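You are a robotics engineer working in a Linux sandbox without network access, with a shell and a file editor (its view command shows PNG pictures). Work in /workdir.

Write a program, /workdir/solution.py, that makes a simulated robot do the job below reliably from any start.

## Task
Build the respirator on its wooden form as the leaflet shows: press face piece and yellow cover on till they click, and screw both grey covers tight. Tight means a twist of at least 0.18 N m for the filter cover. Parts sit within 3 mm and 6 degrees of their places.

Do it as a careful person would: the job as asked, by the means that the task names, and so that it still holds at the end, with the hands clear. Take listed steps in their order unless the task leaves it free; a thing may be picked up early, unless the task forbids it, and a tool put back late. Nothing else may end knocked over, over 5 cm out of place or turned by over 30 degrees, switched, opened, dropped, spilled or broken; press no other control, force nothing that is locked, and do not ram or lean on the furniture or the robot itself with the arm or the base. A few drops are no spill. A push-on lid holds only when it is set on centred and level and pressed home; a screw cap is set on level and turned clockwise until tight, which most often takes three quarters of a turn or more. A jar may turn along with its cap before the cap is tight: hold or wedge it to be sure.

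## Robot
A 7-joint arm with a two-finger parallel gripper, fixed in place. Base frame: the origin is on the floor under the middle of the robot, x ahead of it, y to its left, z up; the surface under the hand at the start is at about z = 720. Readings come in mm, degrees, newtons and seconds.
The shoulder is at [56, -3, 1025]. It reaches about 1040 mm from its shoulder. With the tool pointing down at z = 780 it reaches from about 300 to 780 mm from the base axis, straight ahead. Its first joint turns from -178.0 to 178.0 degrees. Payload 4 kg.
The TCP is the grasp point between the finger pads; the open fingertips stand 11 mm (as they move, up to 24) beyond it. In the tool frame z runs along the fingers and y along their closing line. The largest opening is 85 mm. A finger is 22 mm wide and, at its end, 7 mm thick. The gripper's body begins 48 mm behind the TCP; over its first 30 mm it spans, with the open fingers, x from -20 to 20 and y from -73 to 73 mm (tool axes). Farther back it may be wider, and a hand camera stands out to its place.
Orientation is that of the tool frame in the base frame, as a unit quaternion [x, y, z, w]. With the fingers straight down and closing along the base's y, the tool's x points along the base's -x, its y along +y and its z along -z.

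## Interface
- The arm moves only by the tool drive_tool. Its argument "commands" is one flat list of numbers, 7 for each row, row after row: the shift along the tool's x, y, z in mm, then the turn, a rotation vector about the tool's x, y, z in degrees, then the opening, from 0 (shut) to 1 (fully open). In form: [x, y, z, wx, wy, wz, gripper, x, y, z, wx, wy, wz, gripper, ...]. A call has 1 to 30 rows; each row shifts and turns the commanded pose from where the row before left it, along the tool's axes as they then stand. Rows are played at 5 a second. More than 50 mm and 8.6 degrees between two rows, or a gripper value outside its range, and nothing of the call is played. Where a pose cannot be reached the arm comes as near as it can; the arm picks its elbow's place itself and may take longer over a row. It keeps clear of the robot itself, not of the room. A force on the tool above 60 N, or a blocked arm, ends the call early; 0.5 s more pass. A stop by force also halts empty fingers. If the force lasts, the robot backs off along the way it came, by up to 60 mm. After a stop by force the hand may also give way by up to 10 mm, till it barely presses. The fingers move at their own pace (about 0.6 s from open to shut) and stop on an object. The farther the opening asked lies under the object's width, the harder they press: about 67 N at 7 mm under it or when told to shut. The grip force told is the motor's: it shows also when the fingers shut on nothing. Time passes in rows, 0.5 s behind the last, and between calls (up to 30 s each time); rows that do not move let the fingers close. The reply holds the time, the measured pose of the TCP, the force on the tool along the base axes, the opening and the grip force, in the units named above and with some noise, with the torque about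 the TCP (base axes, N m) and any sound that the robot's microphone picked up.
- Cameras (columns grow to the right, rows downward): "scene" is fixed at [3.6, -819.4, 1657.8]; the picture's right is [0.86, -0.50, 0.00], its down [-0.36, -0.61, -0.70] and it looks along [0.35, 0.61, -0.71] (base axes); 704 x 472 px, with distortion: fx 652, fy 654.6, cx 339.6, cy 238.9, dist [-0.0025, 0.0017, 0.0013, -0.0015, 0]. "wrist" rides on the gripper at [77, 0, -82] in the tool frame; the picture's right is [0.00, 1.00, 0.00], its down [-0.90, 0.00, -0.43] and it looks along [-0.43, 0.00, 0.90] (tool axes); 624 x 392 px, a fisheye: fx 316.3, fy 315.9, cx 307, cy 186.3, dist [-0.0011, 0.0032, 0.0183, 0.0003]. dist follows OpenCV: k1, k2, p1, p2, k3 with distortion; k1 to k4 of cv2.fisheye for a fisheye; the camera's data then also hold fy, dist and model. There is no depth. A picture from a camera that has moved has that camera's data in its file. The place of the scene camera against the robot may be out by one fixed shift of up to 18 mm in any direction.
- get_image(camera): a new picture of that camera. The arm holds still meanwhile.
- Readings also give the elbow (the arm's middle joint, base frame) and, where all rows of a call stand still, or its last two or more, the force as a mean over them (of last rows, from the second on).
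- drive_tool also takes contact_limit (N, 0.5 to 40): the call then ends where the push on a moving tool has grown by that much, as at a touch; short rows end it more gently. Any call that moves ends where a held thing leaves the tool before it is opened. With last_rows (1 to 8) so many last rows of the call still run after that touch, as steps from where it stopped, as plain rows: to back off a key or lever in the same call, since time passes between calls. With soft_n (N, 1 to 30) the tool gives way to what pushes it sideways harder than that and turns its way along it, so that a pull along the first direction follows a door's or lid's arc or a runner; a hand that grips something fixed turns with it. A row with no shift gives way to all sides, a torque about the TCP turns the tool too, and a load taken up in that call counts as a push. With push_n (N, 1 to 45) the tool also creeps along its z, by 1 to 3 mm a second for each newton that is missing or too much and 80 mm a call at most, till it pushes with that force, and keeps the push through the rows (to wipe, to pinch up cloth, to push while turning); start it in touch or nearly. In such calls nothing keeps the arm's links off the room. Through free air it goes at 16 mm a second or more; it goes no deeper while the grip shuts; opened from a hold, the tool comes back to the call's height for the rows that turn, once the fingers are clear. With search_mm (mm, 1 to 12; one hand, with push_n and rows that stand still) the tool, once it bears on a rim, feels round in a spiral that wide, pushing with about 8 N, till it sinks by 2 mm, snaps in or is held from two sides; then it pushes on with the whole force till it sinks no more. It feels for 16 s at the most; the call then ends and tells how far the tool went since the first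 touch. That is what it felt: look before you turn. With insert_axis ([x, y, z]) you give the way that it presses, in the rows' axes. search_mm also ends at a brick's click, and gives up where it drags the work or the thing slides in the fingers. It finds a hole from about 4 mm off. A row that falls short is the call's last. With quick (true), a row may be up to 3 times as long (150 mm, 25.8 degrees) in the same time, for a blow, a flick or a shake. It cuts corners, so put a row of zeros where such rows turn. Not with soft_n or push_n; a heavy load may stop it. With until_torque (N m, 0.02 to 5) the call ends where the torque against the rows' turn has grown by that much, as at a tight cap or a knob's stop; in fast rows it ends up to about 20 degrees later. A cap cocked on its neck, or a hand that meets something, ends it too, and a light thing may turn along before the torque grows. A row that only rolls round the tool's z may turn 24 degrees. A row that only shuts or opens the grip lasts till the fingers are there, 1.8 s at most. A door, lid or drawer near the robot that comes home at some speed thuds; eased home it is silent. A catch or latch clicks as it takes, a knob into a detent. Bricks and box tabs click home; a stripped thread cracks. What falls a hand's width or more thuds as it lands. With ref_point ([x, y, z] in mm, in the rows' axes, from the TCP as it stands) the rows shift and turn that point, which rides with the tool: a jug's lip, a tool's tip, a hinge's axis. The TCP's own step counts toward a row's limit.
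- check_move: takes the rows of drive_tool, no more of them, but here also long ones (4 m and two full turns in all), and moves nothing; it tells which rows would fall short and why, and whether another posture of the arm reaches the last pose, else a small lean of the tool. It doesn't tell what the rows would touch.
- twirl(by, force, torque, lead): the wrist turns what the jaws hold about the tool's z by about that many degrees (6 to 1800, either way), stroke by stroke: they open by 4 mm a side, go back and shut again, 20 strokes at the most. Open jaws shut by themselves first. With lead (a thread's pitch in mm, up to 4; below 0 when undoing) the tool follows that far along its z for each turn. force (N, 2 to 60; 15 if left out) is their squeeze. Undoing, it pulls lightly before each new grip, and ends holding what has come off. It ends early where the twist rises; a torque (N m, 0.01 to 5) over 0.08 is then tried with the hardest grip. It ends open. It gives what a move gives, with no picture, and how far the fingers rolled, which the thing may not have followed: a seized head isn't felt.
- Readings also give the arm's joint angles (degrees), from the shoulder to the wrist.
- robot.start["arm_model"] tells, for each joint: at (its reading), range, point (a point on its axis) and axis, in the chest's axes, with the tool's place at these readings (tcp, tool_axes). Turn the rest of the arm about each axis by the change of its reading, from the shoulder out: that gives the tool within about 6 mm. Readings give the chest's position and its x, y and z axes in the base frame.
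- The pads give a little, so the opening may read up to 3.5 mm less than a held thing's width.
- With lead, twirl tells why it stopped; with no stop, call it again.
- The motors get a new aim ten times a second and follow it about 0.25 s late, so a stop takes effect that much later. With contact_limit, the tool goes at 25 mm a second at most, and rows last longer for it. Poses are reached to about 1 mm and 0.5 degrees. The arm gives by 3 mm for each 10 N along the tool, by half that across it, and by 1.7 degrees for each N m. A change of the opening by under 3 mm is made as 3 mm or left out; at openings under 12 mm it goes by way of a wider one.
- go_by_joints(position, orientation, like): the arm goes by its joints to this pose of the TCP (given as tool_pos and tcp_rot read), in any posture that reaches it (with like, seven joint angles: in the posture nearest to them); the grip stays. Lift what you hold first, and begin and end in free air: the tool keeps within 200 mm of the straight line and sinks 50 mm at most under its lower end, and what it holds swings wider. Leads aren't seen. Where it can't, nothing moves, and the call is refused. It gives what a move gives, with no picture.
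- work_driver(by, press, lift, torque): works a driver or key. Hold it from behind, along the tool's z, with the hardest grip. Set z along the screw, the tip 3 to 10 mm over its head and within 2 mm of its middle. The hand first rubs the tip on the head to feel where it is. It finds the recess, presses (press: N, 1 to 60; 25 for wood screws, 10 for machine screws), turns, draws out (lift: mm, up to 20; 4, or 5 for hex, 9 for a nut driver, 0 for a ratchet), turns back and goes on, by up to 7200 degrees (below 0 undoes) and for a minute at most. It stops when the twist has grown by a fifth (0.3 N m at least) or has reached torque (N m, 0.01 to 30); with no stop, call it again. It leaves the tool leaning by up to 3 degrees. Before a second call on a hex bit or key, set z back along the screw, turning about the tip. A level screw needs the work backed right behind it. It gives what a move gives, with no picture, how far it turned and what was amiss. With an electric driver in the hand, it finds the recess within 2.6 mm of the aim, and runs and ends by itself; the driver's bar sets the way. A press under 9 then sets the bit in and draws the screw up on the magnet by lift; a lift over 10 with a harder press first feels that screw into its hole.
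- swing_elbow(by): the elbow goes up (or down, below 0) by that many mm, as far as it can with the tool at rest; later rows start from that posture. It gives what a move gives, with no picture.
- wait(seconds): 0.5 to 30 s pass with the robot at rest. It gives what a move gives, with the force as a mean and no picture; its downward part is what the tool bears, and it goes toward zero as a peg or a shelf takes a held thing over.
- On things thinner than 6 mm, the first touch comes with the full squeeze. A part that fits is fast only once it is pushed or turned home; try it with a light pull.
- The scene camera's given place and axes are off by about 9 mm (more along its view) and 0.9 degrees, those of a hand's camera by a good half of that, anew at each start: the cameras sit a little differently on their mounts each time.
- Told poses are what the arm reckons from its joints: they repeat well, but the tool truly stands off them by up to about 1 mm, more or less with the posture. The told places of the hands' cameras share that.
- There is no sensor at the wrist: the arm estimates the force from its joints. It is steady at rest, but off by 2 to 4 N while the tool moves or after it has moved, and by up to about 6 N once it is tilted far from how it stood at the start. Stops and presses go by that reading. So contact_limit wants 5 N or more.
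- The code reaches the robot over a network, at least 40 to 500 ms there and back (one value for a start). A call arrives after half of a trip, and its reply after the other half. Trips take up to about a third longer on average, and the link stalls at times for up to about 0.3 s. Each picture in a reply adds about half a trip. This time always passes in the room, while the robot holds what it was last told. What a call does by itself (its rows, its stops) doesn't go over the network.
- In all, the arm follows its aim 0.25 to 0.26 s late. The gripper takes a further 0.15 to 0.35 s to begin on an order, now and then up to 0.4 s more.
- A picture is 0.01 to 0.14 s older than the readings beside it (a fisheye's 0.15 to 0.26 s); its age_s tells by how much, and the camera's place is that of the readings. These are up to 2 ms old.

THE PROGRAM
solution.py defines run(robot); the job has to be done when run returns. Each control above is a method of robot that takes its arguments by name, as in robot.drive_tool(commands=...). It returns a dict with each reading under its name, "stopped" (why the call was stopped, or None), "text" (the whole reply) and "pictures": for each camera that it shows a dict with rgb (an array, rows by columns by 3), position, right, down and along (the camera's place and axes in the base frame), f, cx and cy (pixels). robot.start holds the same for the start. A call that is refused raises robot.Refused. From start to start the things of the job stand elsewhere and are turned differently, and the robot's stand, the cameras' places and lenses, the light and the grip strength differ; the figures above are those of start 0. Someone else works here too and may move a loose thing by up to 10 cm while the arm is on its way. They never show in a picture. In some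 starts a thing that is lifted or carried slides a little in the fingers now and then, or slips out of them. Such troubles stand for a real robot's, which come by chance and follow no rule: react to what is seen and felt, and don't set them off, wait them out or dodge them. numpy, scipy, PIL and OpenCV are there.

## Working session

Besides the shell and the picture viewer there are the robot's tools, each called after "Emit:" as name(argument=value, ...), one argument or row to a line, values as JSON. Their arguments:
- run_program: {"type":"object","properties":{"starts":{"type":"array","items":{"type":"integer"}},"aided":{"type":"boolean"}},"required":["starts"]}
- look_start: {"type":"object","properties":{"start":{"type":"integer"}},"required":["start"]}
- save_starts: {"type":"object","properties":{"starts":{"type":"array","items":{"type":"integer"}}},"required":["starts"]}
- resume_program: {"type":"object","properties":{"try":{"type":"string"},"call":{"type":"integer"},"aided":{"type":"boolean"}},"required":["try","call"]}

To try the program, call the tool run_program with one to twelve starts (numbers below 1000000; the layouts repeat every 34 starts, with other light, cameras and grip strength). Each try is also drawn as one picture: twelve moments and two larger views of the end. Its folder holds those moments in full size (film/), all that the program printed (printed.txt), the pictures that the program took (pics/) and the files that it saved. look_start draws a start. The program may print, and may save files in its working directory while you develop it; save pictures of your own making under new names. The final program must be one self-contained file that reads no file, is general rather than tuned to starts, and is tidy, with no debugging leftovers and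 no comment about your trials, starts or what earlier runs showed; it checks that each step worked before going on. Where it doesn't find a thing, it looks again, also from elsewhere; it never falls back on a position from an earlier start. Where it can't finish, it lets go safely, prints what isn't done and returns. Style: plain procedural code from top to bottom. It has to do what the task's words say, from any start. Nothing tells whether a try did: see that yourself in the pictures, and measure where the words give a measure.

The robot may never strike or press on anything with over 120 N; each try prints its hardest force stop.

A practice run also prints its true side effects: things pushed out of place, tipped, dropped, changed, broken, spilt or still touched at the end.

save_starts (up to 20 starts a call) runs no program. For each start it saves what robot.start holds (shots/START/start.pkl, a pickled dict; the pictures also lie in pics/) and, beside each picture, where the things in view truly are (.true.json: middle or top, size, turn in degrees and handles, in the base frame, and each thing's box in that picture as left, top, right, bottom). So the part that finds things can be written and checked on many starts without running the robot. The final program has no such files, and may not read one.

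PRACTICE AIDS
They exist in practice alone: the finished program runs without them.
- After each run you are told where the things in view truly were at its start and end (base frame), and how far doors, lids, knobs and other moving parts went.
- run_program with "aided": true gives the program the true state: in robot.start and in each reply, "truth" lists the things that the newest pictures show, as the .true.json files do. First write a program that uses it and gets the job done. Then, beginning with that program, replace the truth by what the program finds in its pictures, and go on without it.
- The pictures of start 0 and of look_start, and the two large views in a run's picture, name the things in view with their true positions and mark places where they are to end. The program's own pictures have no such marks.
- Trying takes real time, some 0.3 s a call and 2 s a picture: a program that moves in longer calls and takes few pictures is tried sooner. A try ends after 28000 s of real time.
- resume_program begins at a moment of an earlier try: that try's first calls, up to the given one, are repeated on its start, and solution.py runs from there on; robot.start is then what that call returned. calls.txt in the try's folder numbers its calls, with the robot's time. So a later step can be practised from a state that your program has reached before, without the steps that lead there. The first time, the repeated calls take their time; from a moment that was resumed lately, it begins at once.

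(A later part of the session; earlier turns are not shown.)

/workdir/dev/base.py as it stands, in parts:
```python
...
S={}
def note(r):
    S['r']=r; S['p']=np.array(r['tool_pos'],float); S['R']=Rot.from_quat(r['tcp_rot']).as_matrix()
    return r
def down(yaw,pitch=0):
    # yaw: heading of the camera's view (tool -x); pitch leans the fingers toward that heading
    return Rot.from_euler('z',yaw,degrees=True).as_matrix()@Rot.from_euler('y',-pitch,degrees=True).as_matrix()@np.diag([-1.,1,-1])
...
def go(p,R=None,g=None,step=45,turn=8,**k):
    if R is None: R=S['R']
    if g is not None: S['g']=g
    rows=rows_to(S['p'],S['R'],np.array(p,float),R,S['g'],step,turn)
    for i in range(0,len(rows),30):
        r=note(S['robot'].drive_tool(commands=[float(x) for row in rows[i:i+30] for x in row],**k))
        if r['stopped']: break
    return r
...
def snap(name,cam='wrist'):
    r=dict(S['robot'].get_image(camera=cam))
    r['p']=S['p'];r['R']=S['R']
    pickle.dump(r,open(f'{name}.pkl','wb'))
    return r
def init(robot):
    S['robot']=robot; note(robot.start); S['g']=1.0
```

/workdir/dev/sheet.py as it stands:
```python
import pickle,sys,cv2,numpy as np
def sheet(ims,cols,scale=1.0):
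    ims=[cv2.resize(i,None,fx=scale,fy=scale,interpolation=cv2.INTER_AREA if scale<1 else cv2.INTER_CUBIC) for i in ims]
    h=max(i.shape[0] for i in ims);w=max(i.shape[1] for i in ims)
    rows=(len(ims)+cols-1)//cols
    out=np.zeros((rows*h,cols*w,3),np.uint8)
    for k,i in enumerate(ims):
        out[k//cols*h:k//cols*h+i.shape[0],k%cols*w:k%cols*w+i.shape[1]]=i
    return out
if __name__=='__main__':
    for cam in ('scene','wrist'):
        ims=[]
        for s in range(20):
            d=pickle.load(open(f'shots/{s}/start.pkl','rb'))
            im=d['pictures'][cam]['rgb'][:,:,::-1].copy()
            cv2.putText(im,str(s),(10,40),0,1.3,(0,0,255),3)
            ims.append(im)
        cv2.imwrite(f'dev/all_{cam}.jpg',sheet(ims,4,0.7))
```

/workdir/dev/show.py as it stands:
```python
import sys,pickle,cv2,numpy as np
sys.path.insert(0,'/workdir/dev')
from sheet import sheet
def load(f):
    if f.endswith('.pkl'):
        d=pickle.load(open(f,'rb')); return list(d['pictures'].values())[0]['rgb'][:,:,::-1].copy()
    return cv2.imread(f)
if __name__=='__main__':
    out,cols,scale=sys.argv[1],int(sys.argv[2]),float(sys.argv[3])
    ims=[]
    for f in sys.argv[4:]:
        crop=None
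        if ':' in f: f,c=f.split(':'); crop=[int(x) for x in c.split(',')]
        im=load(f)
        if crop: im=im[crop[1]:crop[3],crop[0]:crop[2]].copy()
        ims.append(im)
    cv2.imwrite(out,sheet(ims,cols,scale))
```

View /workdir/dev/a.jpg

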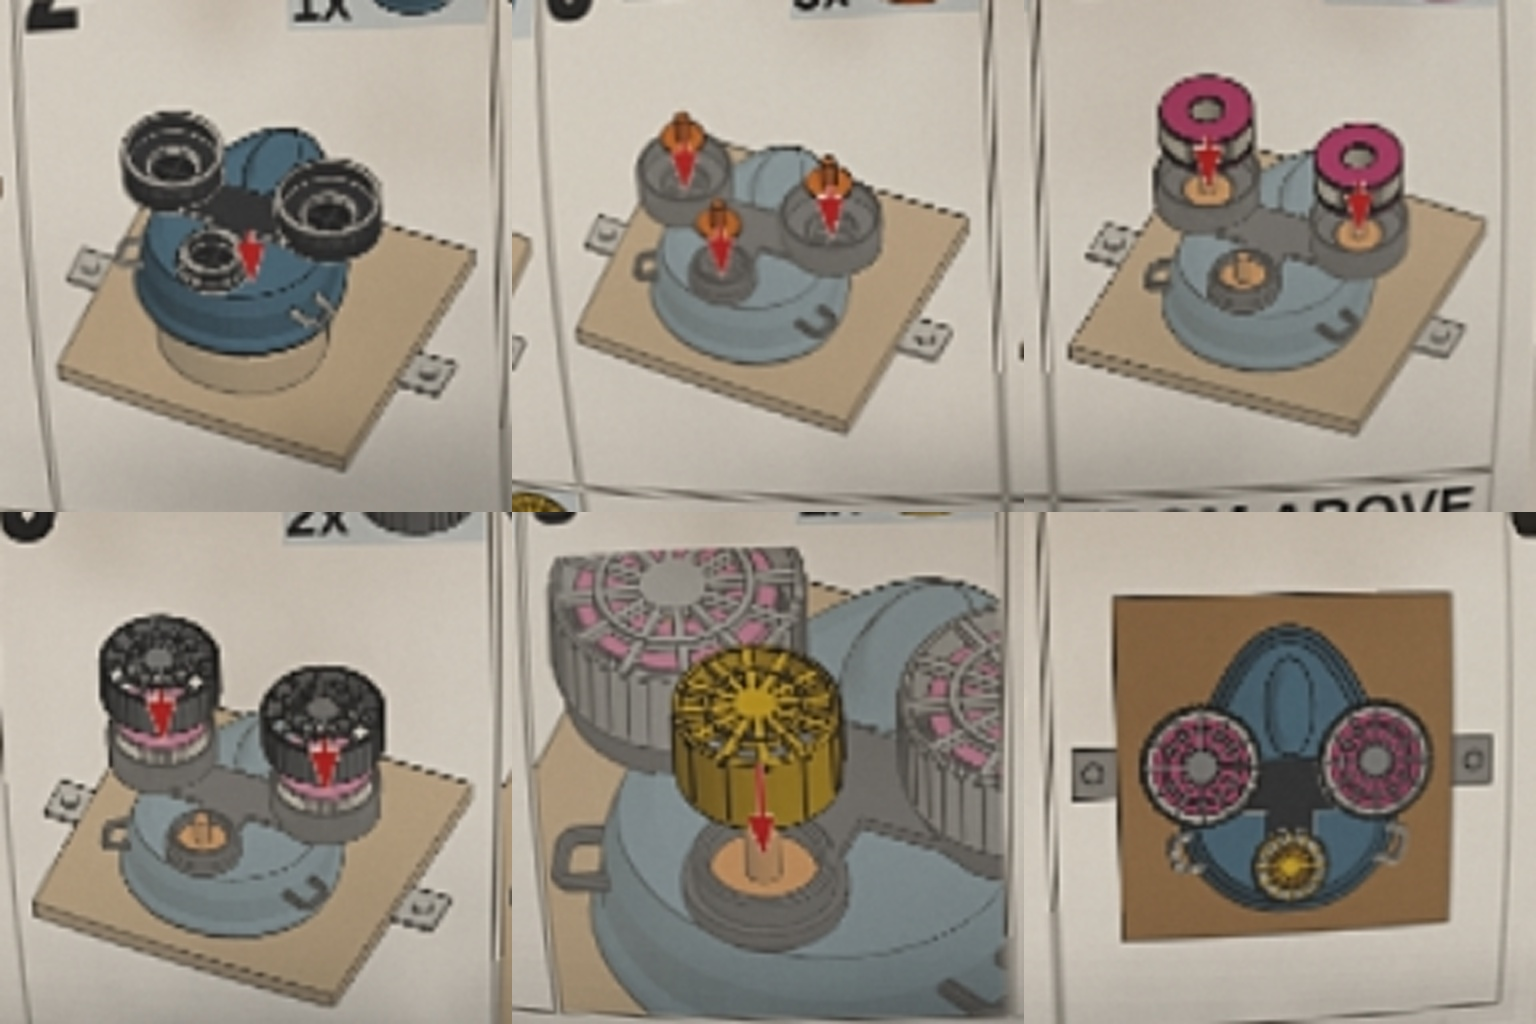

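View /workdir/dev/b.jpg

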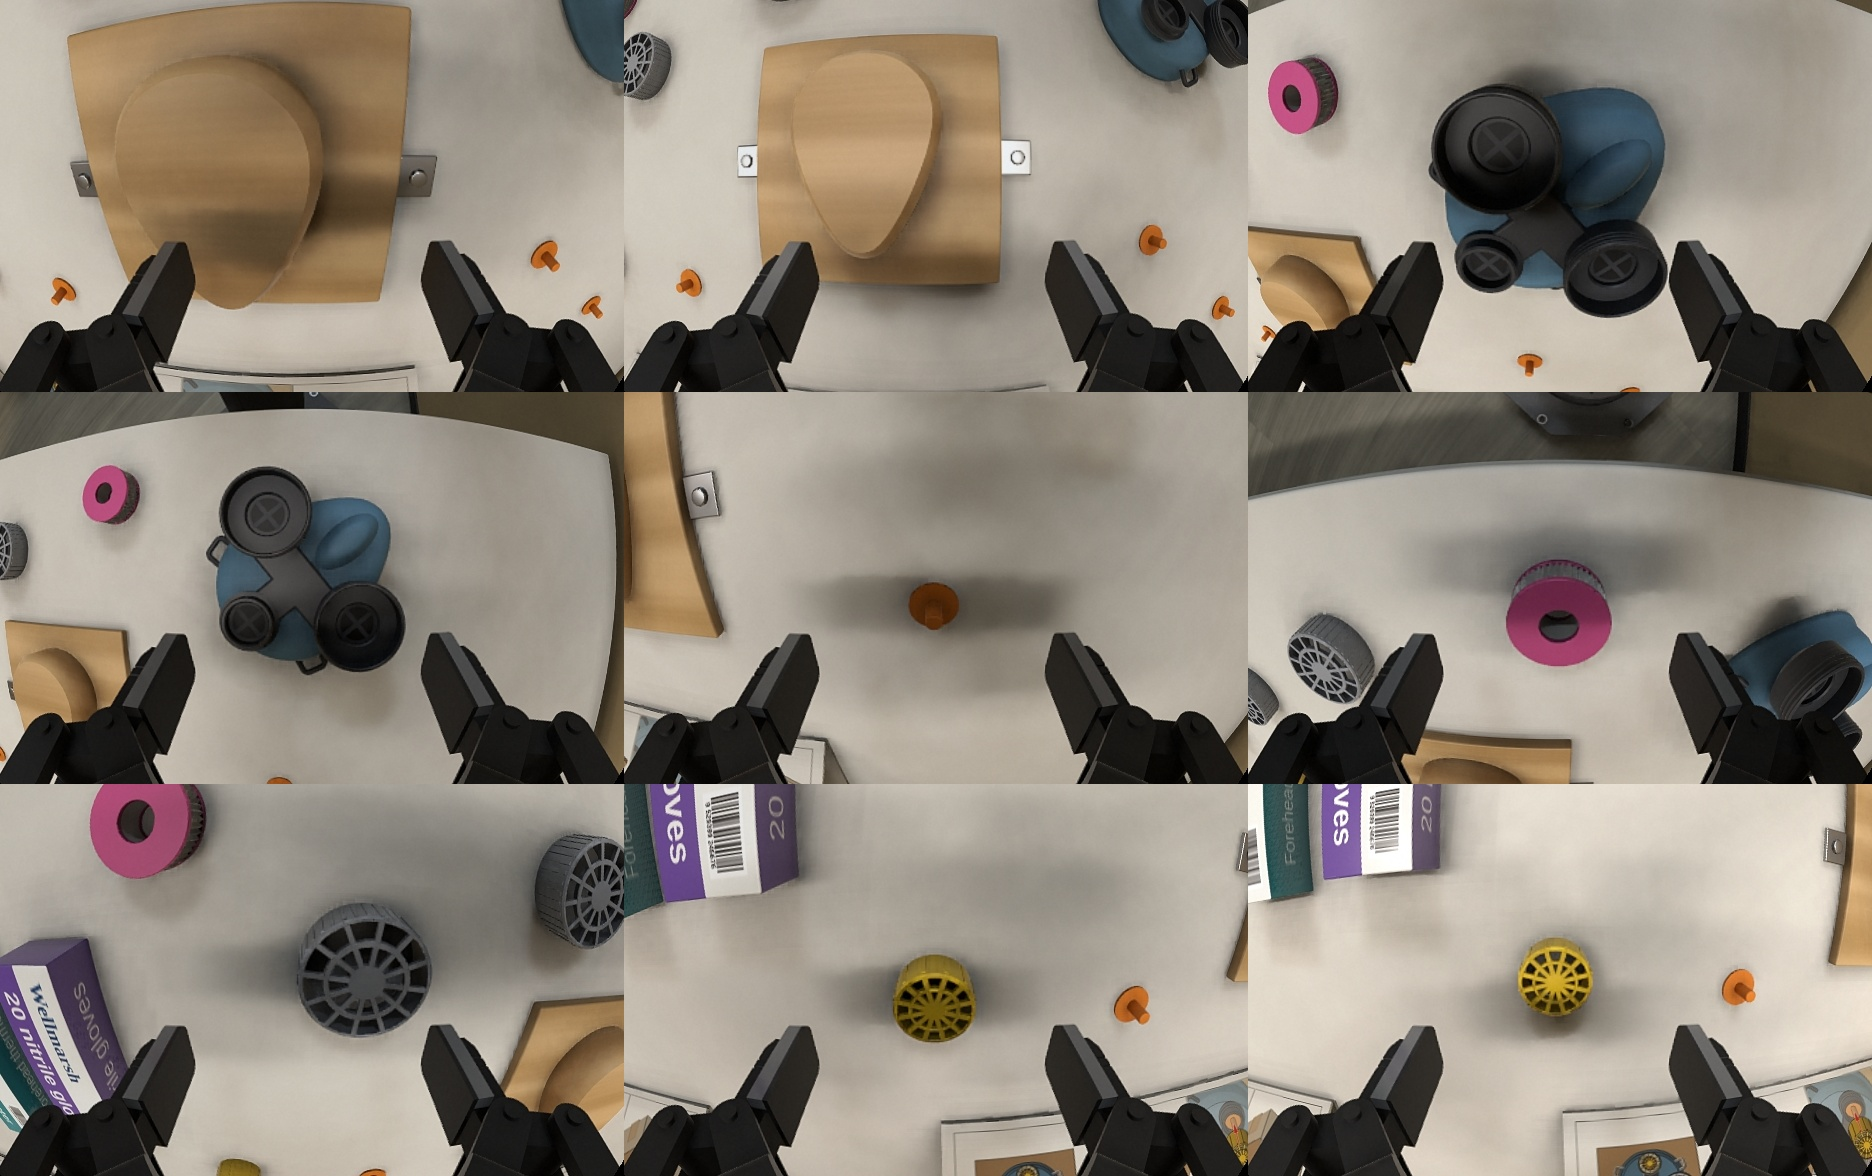

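```bash
cd /workdir; cat >> dev/base.py <<'E'
def campose(target,dist,yaw,elev):
    R=down(yaw,90-elev-25.5)
    along=R@np.array([-0.43,0,0.9]); along/=np.linalg.norm(along)
    return np.array(target)-dist*along-R@np.array([77,0,-82.]),R
def jump(p,R,like=None):
    p=np.array(p,float)
    az=np.degrees(np.arctan2(p[1],p[0]-60))
    yaw=np.degrees(np.arctan2(-R[1,0],-R[0,0]))
    j7=(yaw-az+180+180)%360-180
    if like is None: like=[az,30,0,85,0,65,j7]
    try:
        return note(S['robot'].go_by_joints(position=[float(x) for x in p],orientation=[float(x) for x in Rot.from_matrix(R).as_quat()],like=[float(x) for x in like]))
    except S['robot'].Refused as e:
        print('refused',e)
E
cat dev/base.py - > solution.py <<'E'
def st(tag):
    r=S['r'];print(tag,r['time_s'],r['tool_pos'],r['joint angles'],r['stopped'])
def run(robot):
    init(robot)
    jump([500,-100,980],down(180)); st('j')
    snap('grip0','scene')
    jump([500,-100,900],down(90)); st('j')
    snap('grip1','scene')
    for name,c,d in(('form',[520,-130,745],215),('face',[376,93,765],175)):
        for k,(yaw,el) in enumerate(((45,64.5),(90,64.5),(135,64.5),(180,64.5),(225,64.5),(270,64.5),(315,64.5),(180,88),(270,35),(90,35))):
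            p,R=campose(c,d+(20 if el<60 else 0),yaw,el)
            if abs(el-64.5)>1:
                go(S['p']+[0,0,60])
                if jump(p+[0,0,60],R) is None: continue
                go(p,R)
            elif k==0:
                go(S['p']+[0,0,60]); jump(p+[0,0,60],R); go(p,R)
            else: go(p,R)
            note(robot.wait(seconds=0.5))
            st(name+str(k)); snap(name+str(k))
    for name,c in(('valve',[573,66,729]),('filt',[309,-75,731]),('outlet',[601,-441,731]),('cover',[351,-227,732])):
        for k,(yaw,el) in enumerate(((90,64.5),(180,64.5),(270,64.5),(90 if name!='filt' else 180,38))):
            p,R=campose(c,160,yaw,el)
            if k in(0,3):
                go([S['p'][0],S['p'][1],900])
                if jump([p[0],p[1],900],R) is None: continue
            go(p,R)
            note(robot.wait(seconds=0.5))
            st(name+str(k)); snap(name+str(k))
    go([S['p'][0],S['p'][1],900])
E
```

```text
(no output)
```

Emit:
run_program(
  starts=[9],
  aided=true,
)

```text
start 9: the program ran to its end; ended at 232 s after 142 calls; force stops 0; side effects: none; picture: runs/005_start9/film.png
truly, at the start (base frame, mm): valve disc middle [573.0, 66.0, 729.0], turned 47.0 degrees; valve disc middle [652.0, 179.0, 729.0], turned 46.0 degrees; valve disc middle [613.0, -320.0, 729.0], turned -106.0 degrees; pleated filter middle [309.0, -75.0, 731.0], turned 111.0 degrees; pleated filter middle [325.0, -446.0, 731.0], turned -9.0 degrees; respirator face piece middle [376.0, 93.0, 751.0], turned 39.0 degrees; filter cover middle [417.0, -376.0, 732.0], turned -39.0 degrees; filter cover middle [351.0, -227.0, 732.0], turned -106.0 degrees; outlet cover middle [601.0, -441.0, 731.0], turned -135.0 degrees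; respirator leaflet middle [797.0, -222.0, 853.0], turned -88.0 degrees
truly, at the end (base frame, mm): valve disc middle [573.0, 66.0, 729.0], turned 47.0 degrees; valve disc middle [613.0, -320.0, 729.0], turned -106.0 degrees; pleated filter middle [309.0, -75.0, 731.0], turned 111.0 degrees; pleated filter middle [325.0, -446.0, 731.0], turned -9.0 degrees; respirator face piece middle [376.0, 93.0, 751.0], turned 39.0 degrees; filter cover middle [417.0, -376.0, 732.0], turned -39.0 degrees; filter cover middle [351.0, -227.0, 732.0], turned -106.0 degrees; outlet cover middle [601.0, -441.0, 731.0], turned -135.0 degrees; glove pack middle [460.0, -530.0, 739.0], turned -1.0 degrees; thermometer box middle [460.0, -630.0, 740.0], turned 1.0 degrees; respirator leaflet middle [797.0, -222.0, 853.0], turned -88.0 degrees
truly, parts that move: brown carton left top flap turns from 90 (shut) to 0 (open) degrees: 0 at the start, 0 to 0 on the way, 0 at the end; brown carton left wall turns from 90 (shut) to 0 (open) degrees: 2 at the start, 2 to 2 on the way, 2 at the end; brown carton front top flap turns from 90 (shut) to 0 (open) degrees: 0 at the start, 0 to 0 on the way, 0 at the end; brown carton left bottom flap turns from 90 (shut) to 0 (open) degrees: 0 at the start, 0 to 0 on the way, 0 at the end
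] None
form6 40.2 [508.5, -118.6, 857.2] [-53.0, 55.6, -71.1, 97.2, 56.0, 70.5, 102.9] None
form7 49.0 [489.5, -129.8, 854.0] [-20.3, 24.2, 3.7, 125.3, -50.9, 13.7, 71.5] None
form8 56.2 [520.4, -44.6, 846.1] [25.1, 39.8, 18.5, 100.0, 23.0, 49.6, 63.7] None
form9 66.3 [519.9, -215.3, 846.4] [-42.6, 51.3, -7.4, 72.6, -18.1, 75.4, -45.6] None
face0 75.0 [377.0, 92.8, 840.9] [38.0, 23.6, 28.7, 125.6, -19.7, 35.1, -130.0] None
face1 78.1 [376.4, 95.4, 841.2] [29.6, 22.5, 16.6, 125.3, -11.3, 33.6, -95.1] None
face2 81.3 [375.0, 94.4, 840.9] [20.0, 22.1, 4.4, 125.1, -2.8, 32.9, -58.7] None
face3 84.5 [374.4, 92.9, 841.7] [10.0, 22.4, -8.0, 124.9, 5.6, 33.2, -21.9] None
face4 87.7 [374.6, 91.4, 840.1] [0.7, 23.8, -19.9, 124.7, 14.8, 33.7, 13.2] None
face5 90.8 [376.0, 92.1, 841.3] [-9.1, 26.1, -32.8, 124.2, 23.9, 35.6, 49.2] None
face6 94.0 [377.5, 91.7, 840.4] [-17.6, 30.1, -45.2, 123.7, 34.1, 39.1, 84.2] None
face7 107.1 [344.4, 93.0, 888.0] [-12.5, 7.2, -45.3, 145.0, 62.5, 19.5, -89.4] None
face8 115.7 [376.7, 145.1, 843.8] [47.8, 36.0, 6.5, 107.7, 21.2, 58.8, 33.7] None
face9 124.5 [375.4, 40.7, 843.3] [-31.5, 29.4, -15.7, 125.8, -33.1, 39.9, -44.4] None
valve0 131.2 [573.4, 73.9, 791.8] [9.4, 44.7, 2.1, 90.5, -2.0, 44.8, -96.8] None
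valve1 135.6 [565.1, 66.3, 791.1] [-5.6, 46.2, -21.6, 92.1, 22.1, 45.7, -25.1] None
valve2 140.0 [572.2, 58.0, 790.9] [-18.6, 53.9, -44.6, 89.7, 43.6, 55.2, 49.6] None
valve3 152.6 [572.7, 45.0, 789.8] [-18.3, 49.4, -13.2, 90.5, -22.1, 47.3, -65.0] None
filt0 160.1 [308.9, -66.1, 793.8] [-24.6, 25.5, -12.0, 139.9, 19.1, 15.9, -94.8] None
filt1 164.5 [301.5, -75.5, 793.1] [-43.5, 29.5, -34.4, 140.2, 49.2, 21.9, -34.3] None
filt2 168.9 [308.8, -82.5, 793.0] [-60.2, 40.9, -58.9, 137.9, 65.1, 38.0, 39.4] None
filt3 177.4 [330.4, -74.2, 790.8] [-20.0, 41.1, -13.6, 112.3, 14.9, 55.1, -4.1] None
outlet0 186.0 [600.7, -432.6, 793.5] [-32.8, 68.0, 21.4, 38.1, -20.4, 76.2, -43.8] None
outlet1 190.4 [593.3, -440.7, 793.1] [-38.1, 67.4, 5.9, 37.9, -5.7, 74.8, 42.0] None
outlet2 194.9 [601.1, -449.5, 793.8] [-41.8, 70.6, -8.4, 31.2, 8.1, 78.6, 127.1] None
refused it found no way there; nothing moved
cover0 210.2 [350.6, -218.8, 795.1] [-49.5, 33.0, -16.7, 120.6, 18.6, 29.1, -70.9] None
cover1 214.6 [343.1, -226.7, 793.2] [-67.1, 39.3, -40.7, 120.2, 44.2, 36.9, -4.7] None
cover2 219.1 [351.3, -235.3, 794.8] [-78.9, 51.0, -62.0, 118.0, 60.8, 51.6, 71.3] None
cover3 229.6 [349.9, -247.2, 791.3] [-56.9, 45.3, -5.8, 98.7, -13.8, 58.3, -28.3] None
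```

```bash
cd /workdir/runs/005_start9; python3 ../../dev/show.py ../../dev/a.jpg 3 2.0 face{1,3,5,7,8,9}.pkl:150,40,470,320;  python3 ../../dev/show.py ../../dev/b.jpg 4 2.2 valve{1,3}.pkl:210,100,410,280 filt{1,3}.pkl:210,100,410,280 cover{1,3}.pkl:210,100,410,280 outlet{1,0}.pkl:210,100,410,280;  python3 ../../dev/show.py ../../dev/c.jpg 2 1.0 grip0.pkl grip1.pkl form8.pkl form9.pkl
```

```text
(no output)
```

View /workdir/dev/a.jpg

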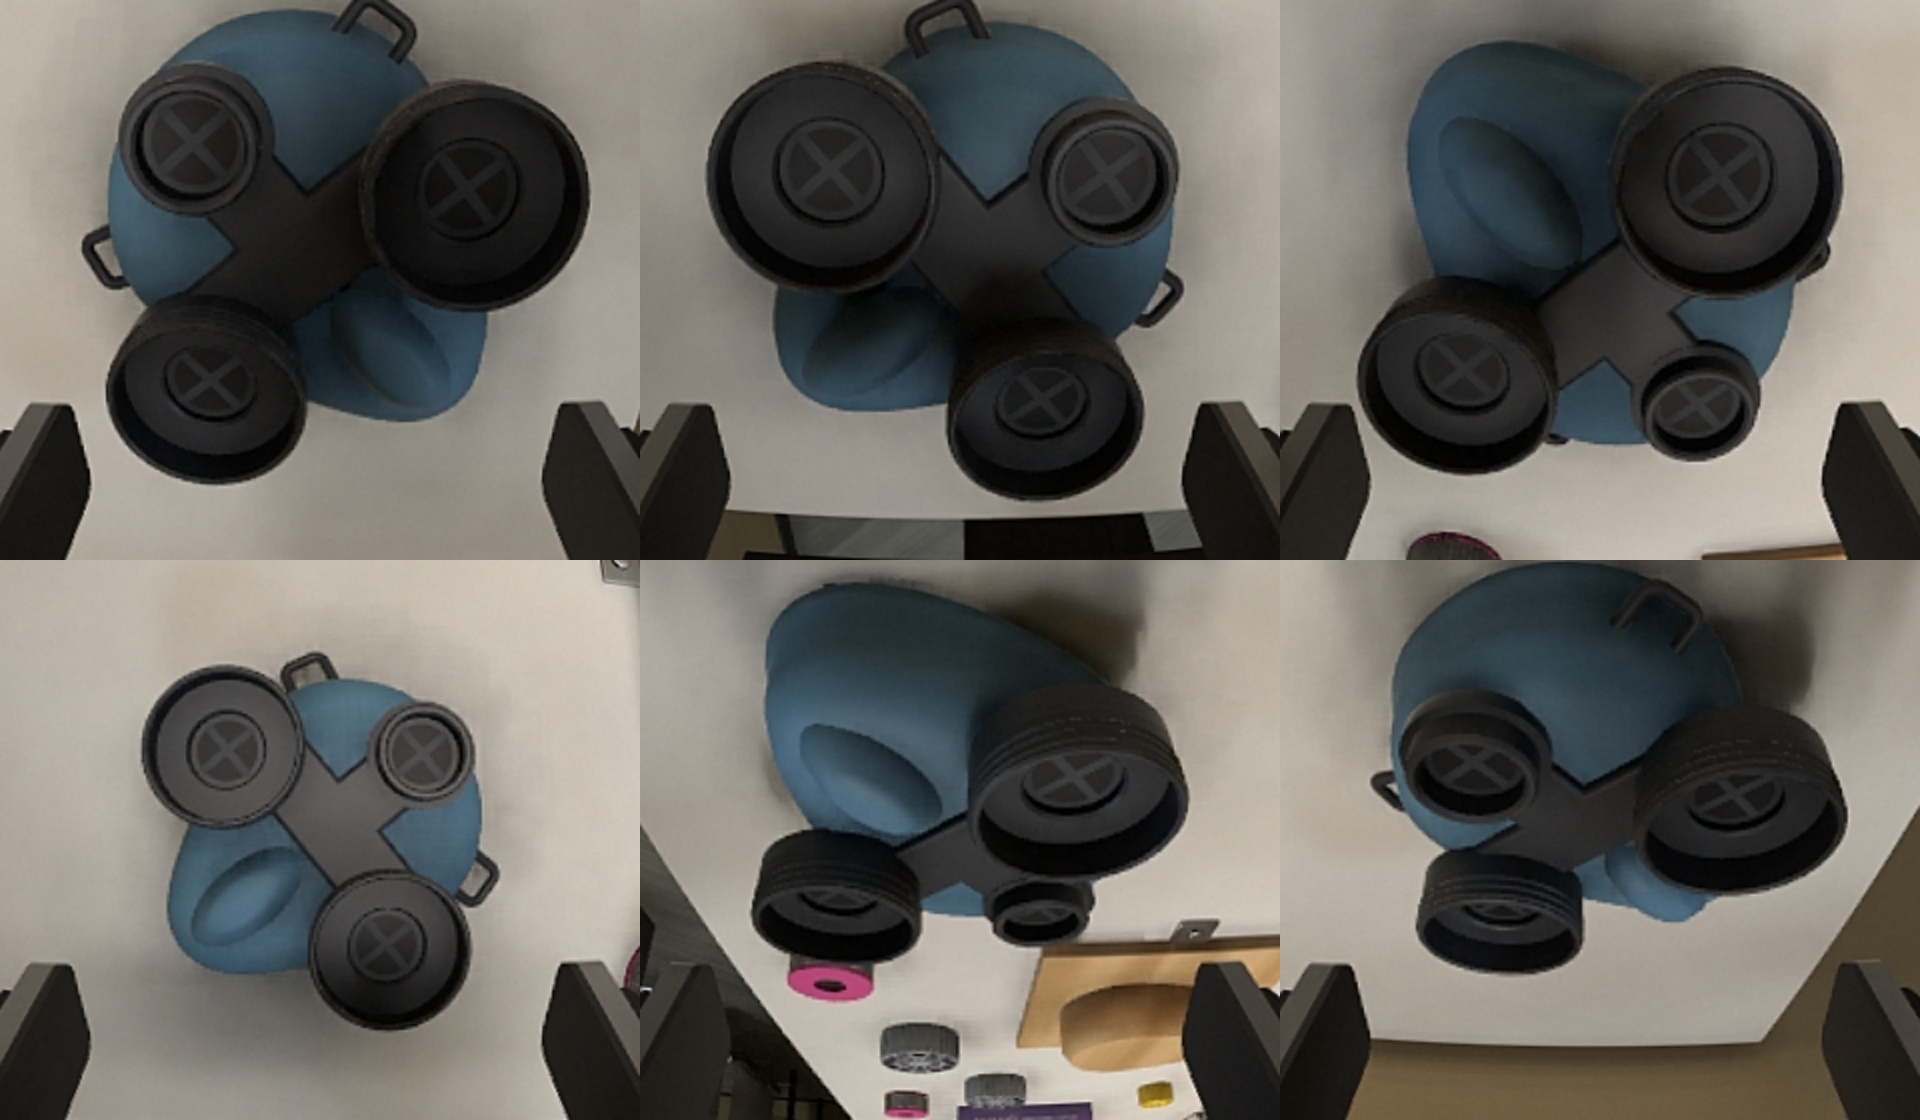

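View /workdir/dev/b.jpg

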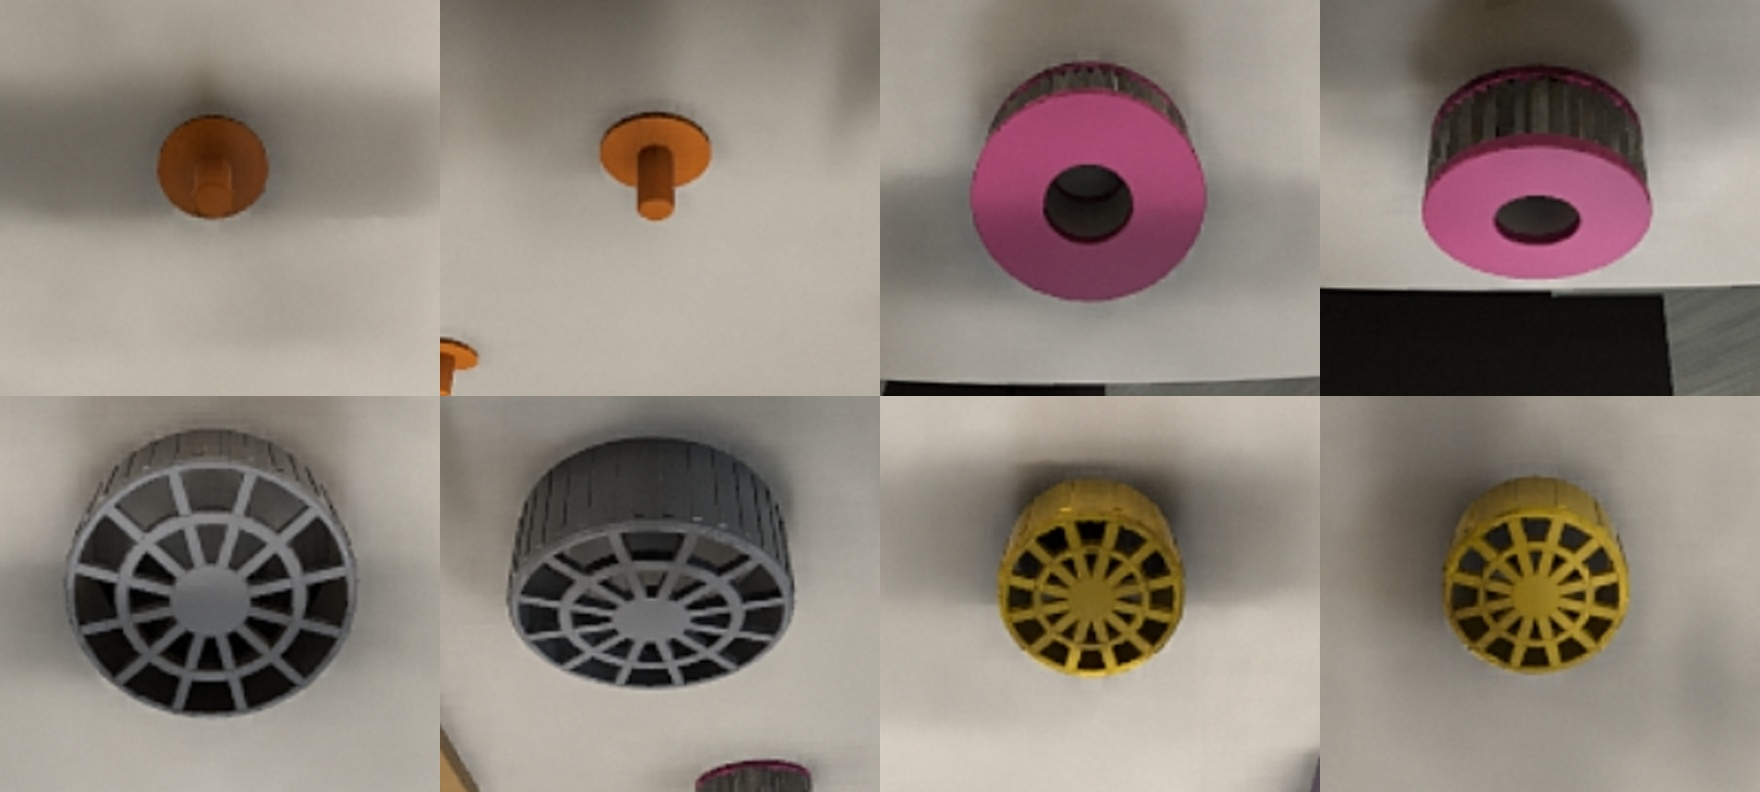

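View /workdir/dev/c.jpg

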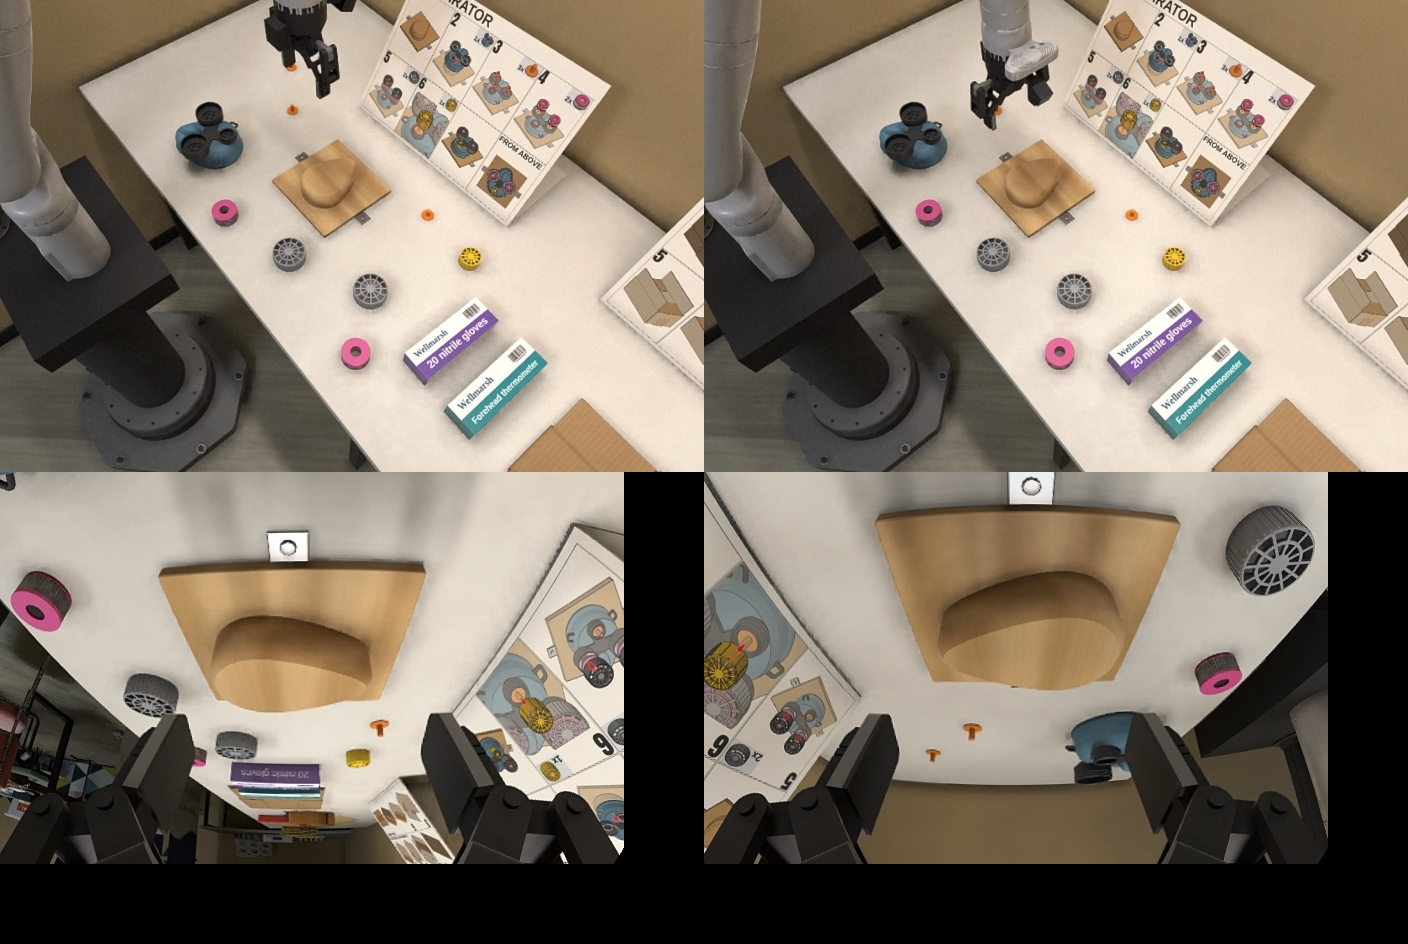

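```bash
cd /workdir; cat > dev/vis.py <<'E'
import numpy as np, cv2, pickle
from scipy.spatial.transform import Rotation as Rot
from scipy.optimize import least_squares
from scipy.ndimage import gaussian_filter1d
def mkview(pic):
    A=np.array([pic['right'],pic['down'],pic['along']],float).T
    u,_,vt=np.linalg.svd(A)
    v=dict(pic); v['A']=u@vt; v['c']=np.array(pic['position'],float); v['img']=pic['rgb'].astype(np.float32)
    return v
def loadv(f):
    d=pickle.load(open(f,'rb')); v=mkview(list(d['pictures'].values())[0]); v['p']=d.get('p'); v['R']=d.get('R'); v['truth']=d.get('truth'); return v
def campos(v,dl): return v['c']+v['A']@dl[:3], v['A']@Rot.from_rotvec(np.radians(dl[3:6])).as_matrix()
def project(v,X,dl):
    c,A=campos(v,dl); Y=(X-c)@A
    r=np.hypot(Y[...,0],Y[...,1])+1e-9; t=np.arctan2(r,Y[...,2]); k=v['dist']; t2=t*t
    s=t*(1+t2*(k[0]+t2*(k[1]+t2*(k[2]+t2*k[3]))))/r
    if len(dl)>6: s=s*(1+dl[6]/100)
    return np.stack([v['cx']+v['f']*s*Y[...,0],v['cy']+v['fy']*s*Y[...,1]],-1)
def sample(img,uv):
    return cv2.remap(img,uv[...,0].astype(np.float32),uv[...,1].astype(np.float32),cv2.INTER_CUBIC,borderMode=cv2.BORDER_REPLICATE)
def ortho(v,dl,centre,half,res,yaw=0):
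    g=np.arange(-half,half+res/2,res); a,b=np.meshgrid(g,-g); c,s=np.cos(np.radians(yaw)),np.sin(np.radians(yaw))
    X=np.stack([centre[0]+c*a-s*b,centre[1]+s*a+c*b,np.full_like(a,centre[2])],-1)
    return sample(v['img'],project(v,X,dl))
def edges(v,dl,X,T,chan,sign,reach):
    uv=project(v,X,dl); t=project(v,X+0.1*T,dl)-uv; t/=np.linalg.norm(t,axis=1,keepdims=True)
    n=np.stack([-t[:,1],t[:,0]],1)
    s=np.arange(-reach-2,reach+2.01,0.25)
    P=sum(sample(chan,uv[:,None]+s[None,:,None]*n[:,None]+k*t[:,None]) for k in(-1,0,1))/3
    G=gaussian_filter1d(P,2.5,axis=1,order=1)*4
    G=np.linalg.norm(G,axis=2) if G.ndim==3 else (np.abs(G) if sign==0 else G*sign)
    i=G[:,8:-8].argmax(1)+8; k=np.arange(len(X)); a,b,c=G[k,i-1],G[k,i],G[k,i+1]
    off=s[i]+0.25*np.clip(0.5*(a-c)/(a-2*b+c-1e-9),-1,1)
    h,w=chan.shape[:2]
    ok=(b>=a)&(b>=c)&(uv[:,0]>4)&(uv[:,0]<w-5)&(uv[:,1]>4)&(uv[:,1]<h-5)
    return uv+off[:,None]*n,n,b*ok
def circ(c,r,z,n=60):
    a=np.arange(n)*2*np.pi/n; N=np.stack([np.cos(a),np.sin(a),0*a],1)
    return np.array([c[0],c[1],z])+r*N,np.stack([-N[:,1],N[:,0],0*a],1),N
E
cat > dev/geo1.py <<'E'
import sys; sys.path.insert(0,'/workdir/dev')
from vis import *
from sheet import sheet
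D='/workdir/runs/005_start9/'
V=[loadv(D+f'form{k}.pkl') for k in range(10)]
v=V[0]; print(v['R'].T@(v['c']-v['p']), v['R'].T@v['A'])
dl=np.zeros(6)
ims=[ortho(v,dl,[520,-130,728],120,0.5).clip(0,255).astype(np.uint8)[:,:,::-1] for v in (V[1],V[3],V[5],V[7])]
cv2.imwrite('/workdir/dev/a.jpg',sheet(ims,4))
E
python3 dev/geo1.py
```

```text
[ 76.14633657   0.46990611 -81.04106746] [[-1.34017391e-03 -9.02057194e-01 -4.31614437e-01]
 [ 9.99998831e-01 -8.90948055e-04 -1.24297566e-03]
 [ 7.36689092e-04 -4.31615598e-01  9.02057333e-01]]
```

View /workdir/dev/a.jpg

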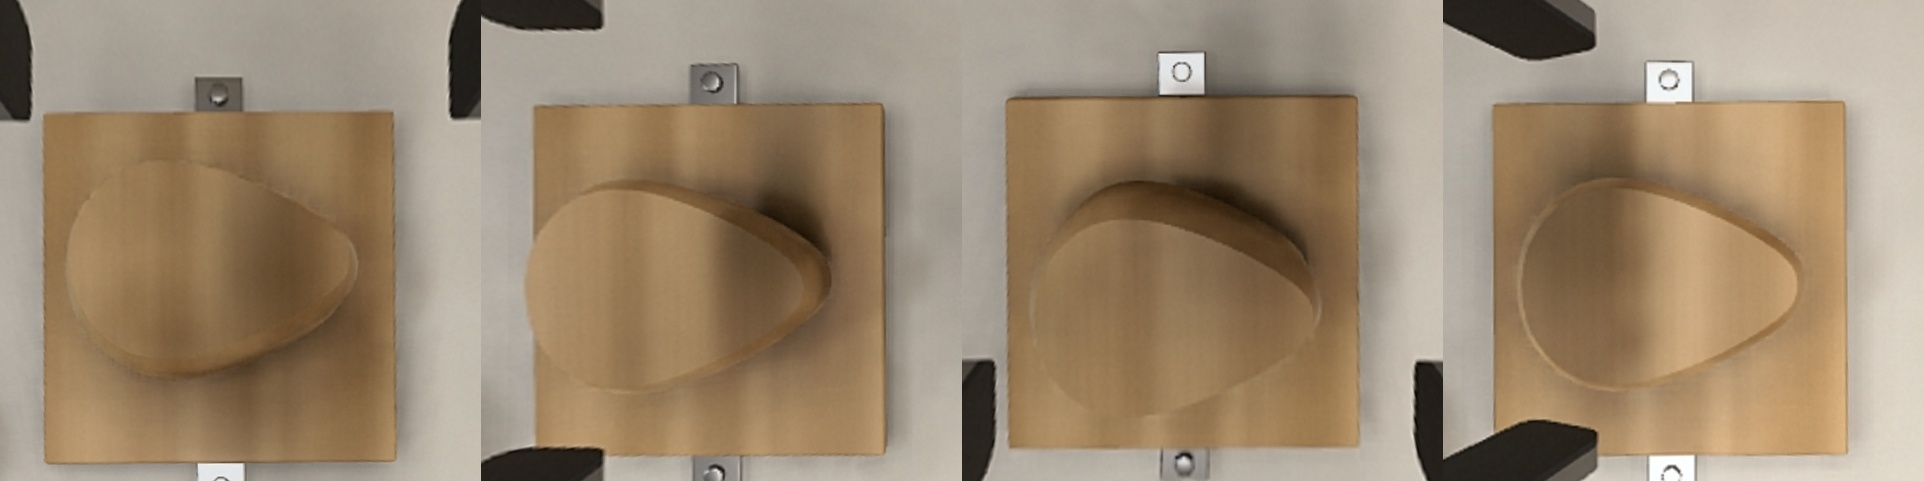

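```bash
cd /workdir; cat > dev/geo2.py <<'E'
import sys; sys.path.insert(0,'/workdir/dev')
from vis import *
from sheet import sheet
D='/workdir/runs/005_start9/'
def chans(v):
    I=v['img']; s=I.sum(2)+30
    v['lum']=I.mean(2); v['warm']=(I[...,0]-I[...,2])/s*300; v['pink']=(I[...,0]-I[...,1])/s*300; v['rgbf']=I
    v['B']=I[...,2].copy(); v['G']=I[...,1].copy()
    v['fing']=None
    return v
def board(q,cam):
    x,y,a,L,W,h=q; R=Rot.from_euler('z',a,degrees=True).as_matrix(); out=[]
    for n,e,l in(([1,0,0],L,W),([-1,0,0],L,W),([0,1,0],W,L),([0,-1,0],W,L)):
        n=R@np.array(n,float); t=np.cross([0,0,1],n); s=np.linspace(-l/2+5,l/2-5,40)
        m=np.array([x,y,720])+n*e/2
        out.append((m+s[:,None]*t+[0,0,h]*np.array(n@(cam-m)<0),np.tile(t,(40,1))))
    return np.concatenate([o[0] for o in out]),np.concatenate([o[1] for o in out])
def cyl(c,r,z0,z1,cam,n=60):
    X,T,N=circ(c,r,z1,n); X[np.einsum('ij,ij->i',N,cam-X)>0,2]=z0; return X,T
def bundle(items,P0,dl0,reaches=(12,6,3,2,2),freedl=True,prior=None):
    P=np.array(P0,float); dl=dl0.copy(); nd=len(dl)
    for reach in reaches:
        obs=[]
        for v,fn,ch,sg in items:
            cam=campos(v,dl)[0]; X,T=fn(P,cam); q,n,w=edges(v,dl,X,T,v[ch],sg,reach)
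            uv=project(v,X,dl)
            ok=(w>0.3*np.median(w))&~((uv[:,1]>235)&(np.abs(uv[:,0]-v['cx'])>105))
            obs.append((cam,q,n,ok))
        def res(z,split=False):
            d=z[:nd] if freedl else dl0
            r=[(((project(v,fn(z[nd:],cam)[0],d)-q)*n).sum(1))[ok] for (v,fn,ch,sg),(cam,q,n,ok) in zip(items,obs)]
            return r if split else np.concatenate(r+[0.01*(z-np.r_[dl0,P0])])
        s=least_squares(res,np.r_[dl,P],loss='cauchy',f_scale=max(0.3,reach/6),x_scale='jac')
        dl=s.x[:nd];P=s.x[nd:]
    return P,dl,res(s.x,True)
if __name__=='__main__':
    np.set_printoptions(precision=2,suppress=True,linewidth=160)
    L=lambda n:chans(loadv(D+n+'.pkl'))
    V=[L(f'form{k}') for k in range(10)]
    for nd in(6,7):
      for ch,sg in(('warm',1),('B',-1)):
        items=[(v,board,ch,0) for v in V]
        P,dl,r=bundle(items,[520,-149,0,174,174,8],np.zeros(nd))
        print(ch,P,dl,np.array([np.median(np.abs(x)) for x in r]))
    np.save('/workdir/dev/dl9.npy',dl)
E
time python3 dev/geo2.py
```

```text
warm [ 509.57 -150.09    0.15  180.1   180.18    7.25] [ 0.1   2.11 -3.64 -0.31 -0.09  0.2 ] [0.18 0.15 0.13 0.16 0.12 0.35 0.18 0.28 0.36 0.56]
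B [ 509.68 -149.82    0.13  178.24  178.32    7.84] [ 0.07  2.38 -1.19 -0.26 -0.09  0.21] [0.15 0.17 0.18 0.21 0.15 0.3  0.17 0.29 0.32 0.49]
warm [ 509.67 -150.08    0.35  180.08  180.19    6.93] [-0.25  1.44 -7.07 -0.44 -0.    0.02  1.48] [0.18 0.16 0.16 0.14 0.13 0.29 0.19 0.29 0.25 0.6 ]
B [ 509.83 -149.66    0.29  177.17  177.28    7.56] [-0.29  1.45 -4.31 -0.46  0.01  0.07  1.91] [0.14 0.17 0.17 0.21 0.15 0.31 0.2  0.35 0.3  0.5 ]
real	0m6.064s
user	0m11.396s
sys	0m0.128s
```

```bash
cd /workdir; cat > dev/geo3.py <<'E'
from geo2 import *
np.set_printoptions(precision=2,suppress=True,linewidth=160)
L=lambda n:chans(loadv(D+n+'.pkl'))
V=[L(f'form{k}') for k in range(10)]
F=[L(f'filt{k}') for k in range(4)]
print(V[3]['img'][150,175:192].T.astype(int)); print(F[1]['img'][190,245:262].T.astype(int))
dl=np.array([0.1,2.2,-2.5,-0.3,-0.09,0.2])
for v in V:
    P,_,r=bundle([(v,board,'rgbf',0)],[510,-150,0,179,179,8],dl,freedl=False,reaches=(5,3,2))
    print(P,np.median(np.abs(r[0])))
ft=lambda q,cam:cyl(q[:2],q[2],q[3]-2,q[3],cam)
fi=lambda q,cam:circ(q[:2],q[4],q[3],40)[:2]
for v in F:
    P,_,r=bundle([(v,ft,'rgbf',0)],[309,-75,24,742,9],dl,freedl=False,reaches=(5,3,2))
    print(P,np.median(np.abs(r[0])))
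E
time python3 dev/geo3.py
```

```text
[[160 159 160 160 160 161 159 158 160 158 158 159 159 158 157 156 156]
 [152 151 152 153 153 154 151 151 153 152 151 152 151 151 149 149 149]
 [141 141 141 142 142 142 140 139 141 140 141 141 140 139 139 138 139]]
[[109 107 106 106 112 120 126 142 149 152 152 151 150 149 149 149 151]
 [107 106 106 105 105  94  74  70  66  67  66  65  65  65  66  66  67]
 [102 101 102 101 103 100  93  99 100 102 101 100 100 100 100 100 101]]
[ 509.46 -149.88    0.13  179.15  178.95    7.98] 0.08533519020393918
[ 509.52 -150.14    0.12  179.06  179.03    8.07] 0.13815638920880963
[ 509.77 -150.07    0.16  178.74  179.08    7.93] 0.13223108278858525
[ 508.72 -150.15    0.06  181.49  181.65    5.38] 0.1188205956674192
[ 509.78 -149.77    0.07  178.87  179.33    8.16] 0.11159486935470511
[ 509.44 -153.11    0.17  184.34  185.03    2.03] 0.14410537577352128
[ 509.51 -149.96    0.12  179.15  179.35    8.27] 0.09090732178757073
[ 509.69 -149.07    0.13  179.04  179.09    8.04] 0.11791994365061824
[ 509.1  -150.06    0.09  178.09  179.43    7.92] 0.1118590032898457
[ 509.41 -149.09    0.12  178.82  179.2     7.56] 0.08423164887775944
[308.9  -90.84  19.32 776.07   9.  ] 0.1286222803646525
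[288.36 -73.59  33.67 700.79   9.  ] 0.16749325483791244
[ 309.55 -112.62   40.28  665.93    9.  ] 0.17774871004379494
[-703.51  -75.72  227.48   25.92    9.  ] 0.1817716564425489
real	0m1.975s
user	0m1.905s
sys	0m0.197s
```

```bash
cd /workdir; cat > dev/geo4.py <<'E'
from geo2 import *
np.set_printoptions(precision=2,suppress=True,linewidth=160)
L=lambda n:chans(loadv(D+n+'.pkl'))
V=[L(f'form{k}') for k in range(10)]
F=[L(f'filt{k}') for k in range(4)]
Va=[L(f'valve{k}') for k in range(4)]
O=[L(f'outlet{k}') for k in range(3)]
C=[L(f'cover{k}') for k in range(4)]
dl=np.array([0.1,2.2,-2.5,-0.3,-0.09,0.2])
items=[(v,lambda q,cam:board([q[0],q[1],q[2],q[3],q[3],8],cam),'rgbf',0) for v in V if v is not V[3] and v is not V[5]]
items+=[(v,lambda q,cam:cyl(q[4:6],q[6],740,742,cam),'rgbf',0) for v in F]
items+=[(v,lambda q,cam:cyl(q[7:9],q[9],720,722,cam),'rgbf',0) for v in Va]
items+=[(v,lambda q,cam:cyl(q[10:12],q[12],720,741.5,cam),'rgbf',0) for v in O]
items+=[(v,lambda q,cam:cyl(q[13:15],q[15],720,743.5,cam),'rgbf',0) for v in C]
for d0 in (dl,np.r_[dl,0]):
    P,d,r=bundle(items,[509.5,-150,0,179,309,-75,24,573,66,12.5,601,-441,19,351,-227,29.5],d0,reaches=(3,2,2))
    print(P,d,np.array([np.median(np.abs(x)) for x in r]))
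    if len(d)==6: dl=d
np.save('dev/dl9.npy',dl)
def g(im): return (255*(im.clip(0,255)/255)**0.55).astype(np.uint8)[:,:,::-1].copy()
FA=[L(f'face{k}') for k in range(10)]
ims=[g(ortho(FA[k],dl,[376,93,782],85,0.25,39)) for k in(7,1,5)]
for im in ims:
    for t in range(-80,81,10):
        cv2.line(im,(340+4*t,336),(340+4*t,344),(0,255,0));cv2.line(im,(336,340+4*t),(344,340+4*t),(0,255,0))
cv2.imwrite('dev/a.jpg',sheet(ims,3))
E
time python3 dev/geo4.py
```

```text
[ 509.71 -149.64    0.17  176.84  309.16  -73.95   25.3   572.91   67.03   13.18  601.89 -440.23   19.23  350.84 -225.39   29.57] [-0.15  2.31  0.42 -0.28 -0.03  0.17] [0.12 0.17 0.21 0.21 0.25 0.33 0.38 0.35 0.24 0.31 0.37 0.17 0.16 0.48 0.15 0.29 0.68 0.48 0.84 0.44 0.95 0.38 0.8 ]
[ 509.77 -149.59    0.3   176.55  309.16  -73.96   25.47  572.91   67.03   13.24  601.89 -440.24   19.35  350.84 -225.41   29.76] [-0.22  2.12 -2.75 -0.34 -0.    0.05  1.43] [0.13 0.17 0.21 0.24 0.23 0.31 0.36 0.38 0.25 0.35 0.38 0.16 0.19 0.5  0.12 0.23 0.68 0.52 0.83 0.44 0.83 0.37 0.81]
real	0m7.588s
user	0m12.949s
sys	0m0.483s
```

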